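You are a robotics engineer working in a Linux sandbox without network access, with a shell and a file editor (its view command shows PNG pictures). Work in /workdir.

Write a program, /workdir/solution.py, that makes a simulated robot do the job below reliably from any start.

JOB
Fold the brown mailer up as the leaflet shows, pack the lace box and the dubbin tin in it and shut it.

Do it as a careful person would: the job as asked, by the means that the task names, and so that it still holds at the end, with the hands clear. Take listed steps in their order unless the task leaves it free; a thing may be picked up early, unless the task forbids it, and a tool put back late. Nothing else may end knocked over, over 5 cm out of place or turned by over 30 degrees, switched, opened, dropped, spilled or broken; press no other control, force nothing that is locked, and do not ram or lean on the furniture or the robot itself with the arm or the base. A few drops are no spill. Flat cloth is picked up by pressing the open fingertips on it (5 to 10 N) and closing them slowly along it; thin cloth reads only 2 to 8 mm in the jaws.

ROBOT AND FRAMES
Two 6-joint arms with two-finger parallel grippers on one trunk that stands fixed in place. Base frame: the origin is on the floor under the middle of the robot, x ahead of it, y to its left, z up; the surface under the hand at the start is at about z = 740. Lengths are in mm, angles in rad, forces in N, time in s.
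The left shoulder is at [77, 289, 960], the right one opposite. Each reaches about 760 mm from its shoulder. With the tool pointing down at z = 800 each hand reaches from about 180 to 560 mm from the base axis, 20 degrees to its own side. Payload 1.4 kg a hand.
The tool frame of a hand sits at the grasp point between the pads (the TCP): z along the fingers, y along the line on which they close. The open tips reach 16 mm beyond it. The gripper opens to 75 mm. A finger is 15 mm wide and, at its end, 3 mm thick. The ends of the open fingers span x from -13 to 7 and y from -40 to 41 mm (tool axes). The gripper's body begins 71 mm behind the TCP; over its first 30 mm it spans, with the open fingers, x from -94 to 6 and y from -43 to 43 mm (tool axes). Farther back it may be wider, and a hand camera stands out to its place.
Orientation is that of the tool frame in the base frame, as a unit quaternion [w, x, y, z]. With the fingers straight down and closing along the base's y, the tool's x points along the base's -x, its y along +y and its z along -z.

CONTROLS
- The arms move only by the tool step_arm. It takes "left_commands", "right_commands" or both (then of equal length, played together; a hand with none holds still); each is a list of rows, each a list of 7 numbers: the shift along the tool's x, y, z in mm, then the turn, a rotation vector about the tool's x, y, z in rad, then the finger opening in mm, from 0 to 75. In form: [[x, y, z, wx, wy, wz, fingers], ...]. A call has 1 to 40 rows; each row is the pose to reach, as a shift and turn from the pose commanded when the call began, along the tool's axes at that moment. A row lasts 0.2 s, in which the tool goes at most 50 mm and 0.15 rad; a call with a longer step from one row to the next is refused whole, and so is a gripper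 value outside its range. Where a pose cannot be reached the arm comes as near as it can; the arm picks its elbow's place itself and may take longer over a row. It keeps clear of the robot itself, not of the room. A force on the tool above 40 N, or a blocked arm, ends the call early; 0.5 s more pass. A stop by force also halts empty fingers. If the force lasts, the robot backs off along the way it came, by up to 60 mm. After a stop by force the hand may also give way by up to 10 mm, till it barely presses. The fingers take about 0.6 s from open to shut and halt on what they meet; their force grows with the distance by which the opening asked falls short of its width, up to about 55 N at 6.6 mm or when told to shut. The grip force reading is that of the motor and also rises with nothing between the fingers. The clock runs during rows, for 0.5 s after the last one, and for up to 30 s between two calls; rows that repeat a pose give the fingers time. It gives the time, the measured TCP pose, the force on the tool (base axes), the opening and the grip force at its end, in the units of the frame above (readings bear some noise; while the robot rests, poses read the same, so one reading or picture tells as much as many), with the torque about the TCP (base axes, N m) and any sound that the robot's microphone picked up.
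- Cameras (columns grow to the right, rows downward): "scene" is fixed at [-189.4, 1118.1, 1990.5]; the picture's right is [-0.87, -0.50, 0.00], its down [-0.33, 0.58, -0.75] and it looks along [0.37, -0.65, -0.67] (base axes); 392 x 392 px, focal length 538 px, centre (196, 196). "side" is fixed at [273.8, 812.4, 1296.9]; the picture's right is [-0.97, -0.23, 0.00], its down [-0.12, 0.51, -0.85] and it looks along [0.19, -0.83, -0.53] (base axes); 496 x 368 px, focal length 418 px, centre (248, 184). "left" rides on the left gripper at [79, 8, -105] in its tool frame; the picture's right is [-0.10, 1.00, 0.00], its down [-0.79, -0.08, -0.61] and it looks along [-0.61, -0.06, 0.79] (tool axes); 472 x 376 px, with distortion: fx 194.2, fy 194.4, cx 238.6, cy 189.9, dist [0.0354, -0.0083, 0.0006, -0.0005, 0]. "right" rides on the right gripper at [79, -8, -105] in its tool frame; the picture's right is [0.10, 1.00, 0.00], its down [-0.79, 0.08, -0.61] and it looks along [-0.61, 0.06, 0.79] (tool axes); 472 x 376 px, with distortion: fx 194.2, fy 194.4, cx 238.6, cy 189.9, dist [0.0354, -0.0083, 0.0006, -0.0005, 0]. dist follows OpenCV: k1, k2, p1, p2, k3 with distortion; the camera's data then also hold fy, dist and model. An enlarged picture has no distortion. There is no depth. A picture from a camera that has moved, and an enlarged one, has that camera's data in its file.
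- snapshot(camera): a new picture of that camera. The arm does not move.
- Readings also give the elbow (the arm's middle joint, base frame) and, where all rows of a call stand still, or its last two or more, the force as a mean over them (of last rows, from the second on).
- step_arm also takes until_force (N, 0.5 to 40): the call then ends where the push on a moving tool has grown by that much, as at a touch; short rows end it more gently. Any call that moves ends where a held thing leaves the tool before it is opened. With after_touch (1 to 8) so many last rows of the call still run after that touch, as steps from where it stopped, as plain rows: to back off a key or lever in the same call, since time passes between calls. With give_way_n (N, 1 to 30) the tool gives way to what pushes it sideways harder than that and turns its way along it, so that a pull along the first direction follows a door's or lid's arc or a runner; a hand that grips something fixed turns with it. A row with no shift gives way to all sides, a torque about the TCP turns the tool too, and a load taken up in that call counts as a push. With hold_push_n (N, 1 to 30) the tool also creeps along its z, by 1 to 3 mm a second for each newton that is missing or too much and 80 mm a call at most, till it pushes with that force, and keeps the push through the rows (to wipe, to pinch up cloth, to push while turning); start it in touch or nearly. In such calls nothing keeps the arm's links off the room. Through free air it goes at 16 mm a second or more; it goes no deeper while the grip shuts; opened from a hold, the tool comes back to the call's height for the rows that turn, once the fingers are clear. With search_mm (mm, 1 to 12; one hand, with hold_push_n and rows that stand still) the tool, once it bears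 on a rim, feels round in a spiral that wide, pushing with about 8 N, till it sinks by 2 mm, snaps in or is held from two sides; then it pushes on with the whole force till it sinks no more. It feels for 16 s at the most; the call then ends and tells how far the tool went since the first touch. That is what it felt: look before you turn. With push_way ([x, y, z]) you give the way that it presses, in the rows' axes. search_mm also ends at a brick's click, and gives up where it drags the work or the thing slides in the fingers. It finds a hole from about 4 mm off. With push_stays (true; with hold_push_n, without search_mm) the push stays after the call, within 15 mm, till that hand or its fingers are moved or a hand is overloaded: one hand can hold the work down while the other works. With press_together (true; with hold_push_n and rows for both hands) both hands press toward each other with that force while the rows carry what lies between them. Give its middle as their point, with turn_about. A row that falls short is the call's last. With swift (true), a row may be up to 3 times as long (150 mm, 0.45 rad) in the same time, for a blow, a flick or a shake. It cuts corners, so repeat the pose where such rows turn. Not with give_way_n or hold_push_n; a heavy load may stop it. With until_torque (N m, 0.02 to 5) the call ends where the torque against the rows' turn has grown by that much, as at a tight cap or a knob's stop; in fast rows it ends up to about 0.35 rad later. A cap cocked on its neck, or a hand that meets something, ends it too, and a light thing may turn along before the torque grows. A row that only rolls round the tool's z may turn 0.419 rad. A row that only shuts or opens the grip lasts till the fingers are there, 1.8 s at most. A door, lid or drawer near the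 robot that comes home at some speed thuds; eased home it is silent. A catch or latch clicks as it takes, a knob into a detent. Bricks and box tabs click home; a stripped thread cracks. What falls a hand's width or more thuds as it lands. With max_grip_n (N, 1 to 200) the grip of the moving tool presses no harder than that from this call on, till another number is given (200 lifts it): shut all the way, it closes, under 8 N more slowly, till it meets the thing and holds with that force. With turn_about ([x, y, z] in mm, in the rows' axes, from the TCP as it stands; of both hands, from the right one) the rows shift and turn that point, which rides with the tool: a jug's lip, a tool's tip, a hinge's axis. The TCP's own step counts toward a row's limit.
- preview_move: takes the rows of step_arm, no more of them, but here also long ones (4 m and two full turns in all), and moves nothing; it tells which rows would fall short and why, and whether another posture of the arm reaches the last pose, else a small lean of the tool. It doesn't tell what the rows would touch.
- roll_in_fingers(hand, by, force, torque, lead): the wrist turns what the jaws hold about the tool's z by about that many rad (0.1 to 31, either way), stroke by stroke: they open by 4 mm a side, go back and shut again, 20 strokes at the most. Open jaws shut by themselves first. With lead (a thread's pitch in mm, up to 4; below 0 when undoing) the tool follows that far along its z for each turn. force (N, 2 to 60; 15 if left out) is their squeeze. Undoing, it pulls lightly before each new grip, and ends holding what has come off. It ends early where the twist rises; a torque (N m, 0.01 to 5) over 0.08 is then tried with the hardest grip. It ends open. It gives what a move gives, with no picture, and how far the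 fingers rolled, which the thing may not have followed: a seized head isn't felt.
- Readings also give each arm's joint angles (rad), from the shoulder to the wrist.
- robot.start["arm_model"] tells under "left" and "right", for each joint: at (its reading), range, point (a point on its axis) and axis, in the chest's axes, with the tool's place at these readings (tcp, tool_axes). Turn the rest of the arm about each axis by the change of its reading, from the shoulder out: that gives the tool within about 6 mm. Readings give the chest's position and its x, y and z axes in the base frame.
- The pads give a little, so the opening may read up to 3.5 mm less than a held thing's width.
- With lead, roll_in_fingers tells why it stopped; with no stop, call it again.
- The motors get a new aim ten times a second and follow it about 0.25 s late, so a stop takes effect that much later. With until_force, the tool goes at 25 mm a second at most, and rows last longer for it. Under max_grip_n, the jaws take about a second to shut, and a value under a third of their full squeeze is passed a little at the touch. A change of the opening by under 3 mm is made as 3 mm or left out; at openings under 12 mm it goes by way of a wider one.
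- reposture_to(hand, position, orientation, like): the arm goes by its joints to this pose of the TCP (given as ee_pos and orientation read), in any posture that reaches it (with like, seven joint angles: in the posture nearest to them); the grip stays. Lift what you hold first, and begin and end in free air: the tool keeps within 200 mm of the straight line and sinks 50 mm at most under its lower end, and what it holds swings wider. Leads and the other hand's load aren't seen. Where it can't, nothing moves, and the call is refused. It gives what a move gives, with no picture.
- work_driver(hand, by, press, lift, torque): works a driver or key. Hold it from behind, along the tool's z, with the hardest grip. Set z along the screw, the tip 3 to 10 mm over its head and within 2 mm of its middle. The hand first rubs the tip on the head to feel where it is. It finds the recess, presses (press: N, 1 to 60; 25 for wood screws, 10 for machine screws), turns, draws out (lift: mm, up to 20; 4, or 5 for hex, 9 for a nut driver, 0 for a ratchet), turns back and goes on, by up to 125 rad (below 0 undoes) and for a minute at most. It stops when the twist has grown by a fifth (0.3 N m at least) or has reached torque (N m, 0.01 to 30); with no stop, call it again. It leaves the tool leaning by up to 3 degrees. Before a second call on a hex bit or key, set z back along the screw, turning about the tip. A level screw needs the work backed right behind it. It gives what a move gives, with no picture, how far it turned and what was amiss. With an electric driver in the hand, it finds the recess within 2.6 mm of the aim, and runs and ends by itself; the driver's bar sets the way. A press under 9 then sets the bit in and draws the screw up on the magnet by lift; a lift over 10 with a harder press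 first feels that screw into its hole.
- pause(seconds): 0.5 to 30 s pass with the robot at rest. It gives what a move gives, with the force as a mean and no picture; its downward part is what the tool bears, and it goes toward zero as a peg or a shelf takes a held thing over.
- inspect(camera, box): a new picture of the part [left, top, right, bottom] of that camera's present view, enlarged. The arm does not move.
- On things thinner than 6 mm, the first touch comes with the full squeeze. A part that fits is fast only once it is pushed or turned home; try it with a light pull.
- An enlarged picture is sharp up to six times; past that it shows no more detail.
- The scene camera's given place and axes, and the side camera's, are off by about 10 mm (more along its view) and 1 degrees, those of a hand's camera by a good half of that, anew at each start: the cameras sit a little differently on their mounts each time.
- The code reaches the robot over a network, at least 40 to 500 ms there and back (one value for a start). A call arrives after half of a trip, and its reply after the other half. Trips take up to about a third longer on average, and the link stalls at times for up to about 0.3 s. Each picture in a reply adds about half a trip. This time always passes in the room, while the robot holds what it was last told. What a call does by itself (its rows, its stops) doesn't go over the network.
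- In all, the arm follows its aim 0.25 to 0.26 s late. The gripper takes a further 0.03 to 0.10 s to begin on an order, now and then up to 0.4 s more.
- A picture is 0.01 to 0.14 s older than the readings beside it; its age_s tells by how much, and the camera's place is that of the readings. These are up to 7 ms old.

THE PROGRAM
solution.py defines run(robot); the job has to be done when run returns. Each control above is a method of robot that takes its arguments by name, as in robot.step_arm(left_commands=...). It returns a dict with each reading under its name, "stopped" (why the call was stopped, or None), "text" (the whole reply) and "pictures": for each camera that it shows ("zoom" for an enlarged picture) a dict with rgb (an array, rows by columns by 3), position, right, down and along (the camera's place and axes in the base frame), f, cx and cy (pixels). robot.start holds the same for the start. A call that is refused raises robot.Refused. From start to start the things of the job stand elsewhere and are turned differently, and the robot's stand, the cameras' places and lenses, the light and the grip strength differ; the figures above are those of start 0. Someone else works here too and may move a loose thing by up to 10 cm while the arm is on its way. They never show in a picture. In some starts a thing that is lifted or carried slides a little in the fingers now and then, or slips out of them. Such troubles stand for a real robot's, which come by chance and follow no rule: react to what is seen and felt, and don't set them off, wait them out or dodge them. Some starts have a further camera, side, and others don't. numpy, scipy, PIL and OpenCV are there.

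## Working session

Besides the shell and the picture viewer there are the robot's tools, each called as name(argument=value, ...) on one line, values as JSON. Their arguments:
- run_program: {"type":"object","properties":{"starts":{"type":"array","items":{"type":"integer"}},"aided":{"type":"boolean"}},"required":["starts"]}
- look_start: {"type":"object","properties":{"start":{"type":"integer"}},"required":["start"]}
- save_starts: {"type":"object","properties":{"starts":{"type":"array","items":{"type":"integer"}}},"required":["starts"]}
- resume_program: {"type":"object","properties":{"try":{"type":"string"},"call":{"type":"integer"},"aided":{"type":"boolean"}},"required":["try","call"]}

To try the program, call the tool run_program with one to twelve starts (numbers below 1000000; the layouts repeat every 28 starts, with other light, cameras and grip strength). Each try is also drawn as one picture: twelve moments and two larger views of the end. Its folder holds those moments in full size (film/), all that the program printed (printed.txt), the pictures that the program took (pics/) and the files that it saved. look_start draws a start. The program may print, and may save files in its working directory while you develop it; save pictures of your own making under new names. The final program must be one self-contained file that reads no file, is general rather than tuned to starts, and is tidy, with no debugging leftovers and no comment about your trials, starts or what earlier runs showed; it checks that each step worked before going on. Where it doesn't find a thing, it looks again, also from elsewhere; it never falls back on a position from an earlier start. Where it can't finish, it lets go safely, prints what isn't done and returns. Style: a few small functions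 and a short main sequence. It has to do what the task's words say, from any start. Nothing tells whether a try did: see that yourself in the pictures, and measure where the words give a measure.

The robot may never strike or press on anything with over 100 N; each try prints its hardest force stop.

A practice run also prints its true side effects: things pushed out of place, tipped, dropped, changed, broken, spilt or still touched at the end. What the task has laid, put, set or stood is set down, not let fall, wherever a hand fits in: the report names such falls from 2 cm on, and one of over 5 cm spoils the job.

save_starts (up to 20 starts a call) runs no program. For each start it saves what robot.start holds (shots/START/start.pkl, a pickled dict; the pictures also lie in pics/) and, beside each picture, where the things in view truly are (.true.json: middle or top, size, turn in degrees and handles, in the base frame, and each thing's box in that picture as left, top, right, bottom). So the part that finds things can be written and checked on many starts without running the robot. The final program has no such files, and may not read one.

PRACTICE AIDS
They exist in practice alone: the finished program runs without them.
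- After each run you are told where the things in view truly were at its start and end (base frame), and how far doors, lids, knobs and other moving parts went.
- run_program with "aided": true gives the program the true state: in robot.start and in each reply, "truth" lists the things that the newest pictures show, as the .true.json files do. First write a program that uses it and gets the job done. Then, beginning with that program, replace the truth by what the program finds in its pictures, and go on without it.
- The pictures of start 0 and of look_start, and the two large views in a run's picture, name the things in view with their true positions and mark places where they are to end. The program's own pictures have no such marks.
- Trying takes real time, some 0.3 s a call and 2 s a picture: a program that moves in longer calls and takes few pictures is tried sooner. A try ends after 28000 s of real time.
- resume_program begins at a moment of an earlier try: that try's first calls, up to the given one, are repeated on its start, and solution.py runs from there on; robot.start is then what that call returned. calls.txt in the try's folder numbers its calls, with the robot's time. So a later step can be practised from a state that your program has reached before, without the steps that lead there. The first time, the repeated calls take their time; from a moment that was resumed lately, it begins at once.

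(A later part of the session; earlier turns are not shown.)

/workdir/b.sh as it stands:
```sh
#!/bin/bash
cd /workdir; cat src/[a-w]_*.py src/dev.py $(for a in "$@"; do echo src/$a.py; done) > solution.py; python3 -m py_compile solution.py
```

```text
truly, parts that move: brown mailer right front ear turns from 90 (shut) to 0 (open) degrees: -0 at the start, -68.9 to 153.2 on the way, 89.5 at the end; brown mailer right wall top turns from 90 (shut) to 0 (open) degrees: 0 at the start, -0.7 to 99 on the way, 94.3 at the end; brown mailer right inner wall turns from 90 (shut) to 0 (open) degrees: 0 at the start, -0.2 to 106.8 on the way, 85 at the end; brown mailer right outer wall turns from 90 (shut) to 0 (open) degrees: -0 at the start, -0 to 90.4 on the way, 89.6 at the end; brown mailer right back ear turns from 90 (shut) to 0 (open) degrees: 0 at the start, -62.5 to 145.2 on the way, 89.5 at the end; brown mailer front wall turns from 90 (shut) to 0 (open) degrees: 0 at the start, 0 to 158.2 on the way, 89.2 at the end; brown mailer back wall turns from 90 (shut) to 0 (open) degrees: -0 at the start, -0 to 156.2 on the way, 91.2 at the end; brown mailer right lid wing turns from 90 (shut) to 0 (open) degrees: 0 at the start, -2.1 to 161.2 on the way, 93.7 at the end
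The mailer is folded, packed and shut.

start 222: the program ran to its end; ended at 1192 s after 633 calls; force stops 0; side effects: none; picture: runs/086_start222/film.png
truly, at the start (base frame, mm): brown mailer middle [381.0, 173.0, 741.0], turned -103.0 degrees; lace box middle [343.0, -178.0, 748.0], turned -90.0 degrees; brown mailer inside top [385.0, 172.0, 743.0], turned -103.0 degrees; dubbin tin middle [571.0, 560.0, 749.0], turned 59.0 degrees; brown mailer right inner wall middle [335.0, -21.0, 741.0], turned to 0.0 degrees (shut 90.0, open 0.0); brown mailer right wall top middle [343.0, 12.0, 741.0], turned to 0.0 degrees (shut 90.0, open 0.0); brown mailer right front ear middle [266.0, 75.0, 741.0], turned to -0.0 degrees (shut 90.0, open 0.0); brown mailer right outer wall middle [351.0, 46.0, 741.0], turned to -0.0 degrees (shut 90.0, open 0.0); brown mailer right back ear middle [440.0, 34.0, 741.0], turned to 0.0 degrees (shut 90.0, open 0.0); brown mailer front wall middle [293.0, 193.0, 741.0], turned to 0.0 degrees (shut 90.0, open 0.0); brown mailer back wall middle [469.0, 152.0, 741.0], turned to -0.0 degrees (shut 90.0, open 0.0); brown mailer right lid wing middle [531.0, 24.0, 741.0], turned to 0.0 degrees (shut 90.0, open 0.0); brown mailer left front ear middle [322.0, 311.0, 741.0], turned to -0.0 degrees (shut 90.0, open 0.0); brown mailer lid middle [556.0, 131.0, 741.0], turned to -0.0 degrees (shut 90.0, open 0.0); brown mailer left outer wall middle [411.0, 299.0, 741.0], turned to -0.0 degrees (shut 90.0, open 0.0); brown mailer left inner wall middle [427.0, 366.0, 741.0], turned to 0.0 degrees (shut 90.0, open 0.0)
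truly, at the end (base frame, mm): brown mailer middle [376.0, 5.0, 741.0], turned -89.0 degrees; lace box middle [380.0, -18.0, 751.0], turned -90.0 degrees; brown mailer inside top [380.0, 5.0, 743.0], turned -89.0 degrees; dubbin tin middle [379.0, 56.0, 752.0], turned -67.0 degrees; brown mailer left wall top middle [375.0, 100.0, 804.0], turned to 94.1 degrees (shut 90.0, open 0.0); brown mailer right wall top middle [377.0, -90.0, 804.0], turned to 94.4 degrees (shut 90.0, open 0.0); brown mailer left front ear middle [342.0, 100.0, 772.0], turned to 89.5 degrees (shut 90.0, open 0.0); brown mailer left outer wall middle [375.0, 104.0, 773.0], turned to 89.6 degrees (shut 90.0, open 0.0); brown mailer right outer wall middle [377.0, -93.0, 773.0], turned to 89.6 degrees (shut 90.0, open 0.0); brown mailer right front ear middle [344.0, -90.0, 772.0], turned to 89.5 degrees (shut 90.0, open 0.0); brown mailer left lid wing middle [376.0, 91.0, 779.0], turned to 91.6 degrees (shut 90.0, open 0.0); brown mailer left inner wall middle [375.0, 97.0, 773.0], turned to 85.3 degrees (shut 90.0, open 0.0); brown mailer right inner wall middle [377.0, -86.0, 773.0], turned to 84.9 degrees (shut 90.0, open 0.0); brown mailer right lid wing middle [378.0, -81.0, 779.0], turned to 92.8 degrees (shut 90.0, open 0.0); brown mailer left back ear middle [407.0, 101.0, 771.0], turned to 89.5 degrees (shut 90.0, open 0.0); brown mailer right back ear middle [409.0, -90.0, 771.0], turned to 89.5 degrees (shut 90.0, open 0.0)
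truly, parts that move: brown mailer right inner wall turns from 90 (shut) to 0 (open) degrees: 0 at the start, -0.3 to 111.1 on the way, 84.9 at the end; brown mailer right wall top turns from 90 (shut) to 0 (open) degrees: 0 at the start, -1.1 to 98.3 on the way, 94.4 at the end; brown mailer right front ear turns from 90 (shut) to 0 (open) degrees: -0 at the start, -64 to 152.6 on the way, 89.5 at the end; brown mailer right outer wall turns from 90 (shut) to 0 (open) degrees: -0 at the start, -0 to 90.4 on the way, 89.6 at the end; brown mailer right back ear turns from 90 (shut) to 0 (open) degrees: 0 at the start, -70.1 to 147 on the way, 89.5 at the end; brown mailer front wall turns from 90 (shut) to 0 (open) degrees: 0 at the start, 0 to 156.6 on the way, 89.2 at the end; brown mailer back wall turns from 90 (shut) to 0 (open) degrees: -0 at the start, -0 to 158.5 on the way, 91.2 at the end; brown mailer right lid wing turns from 90 (shut) to 0 (open) degrees: 0 at the start, -2.5 to 159.8 on the way, 92.8 at the end
The mailer is folded, packed and shut.
```

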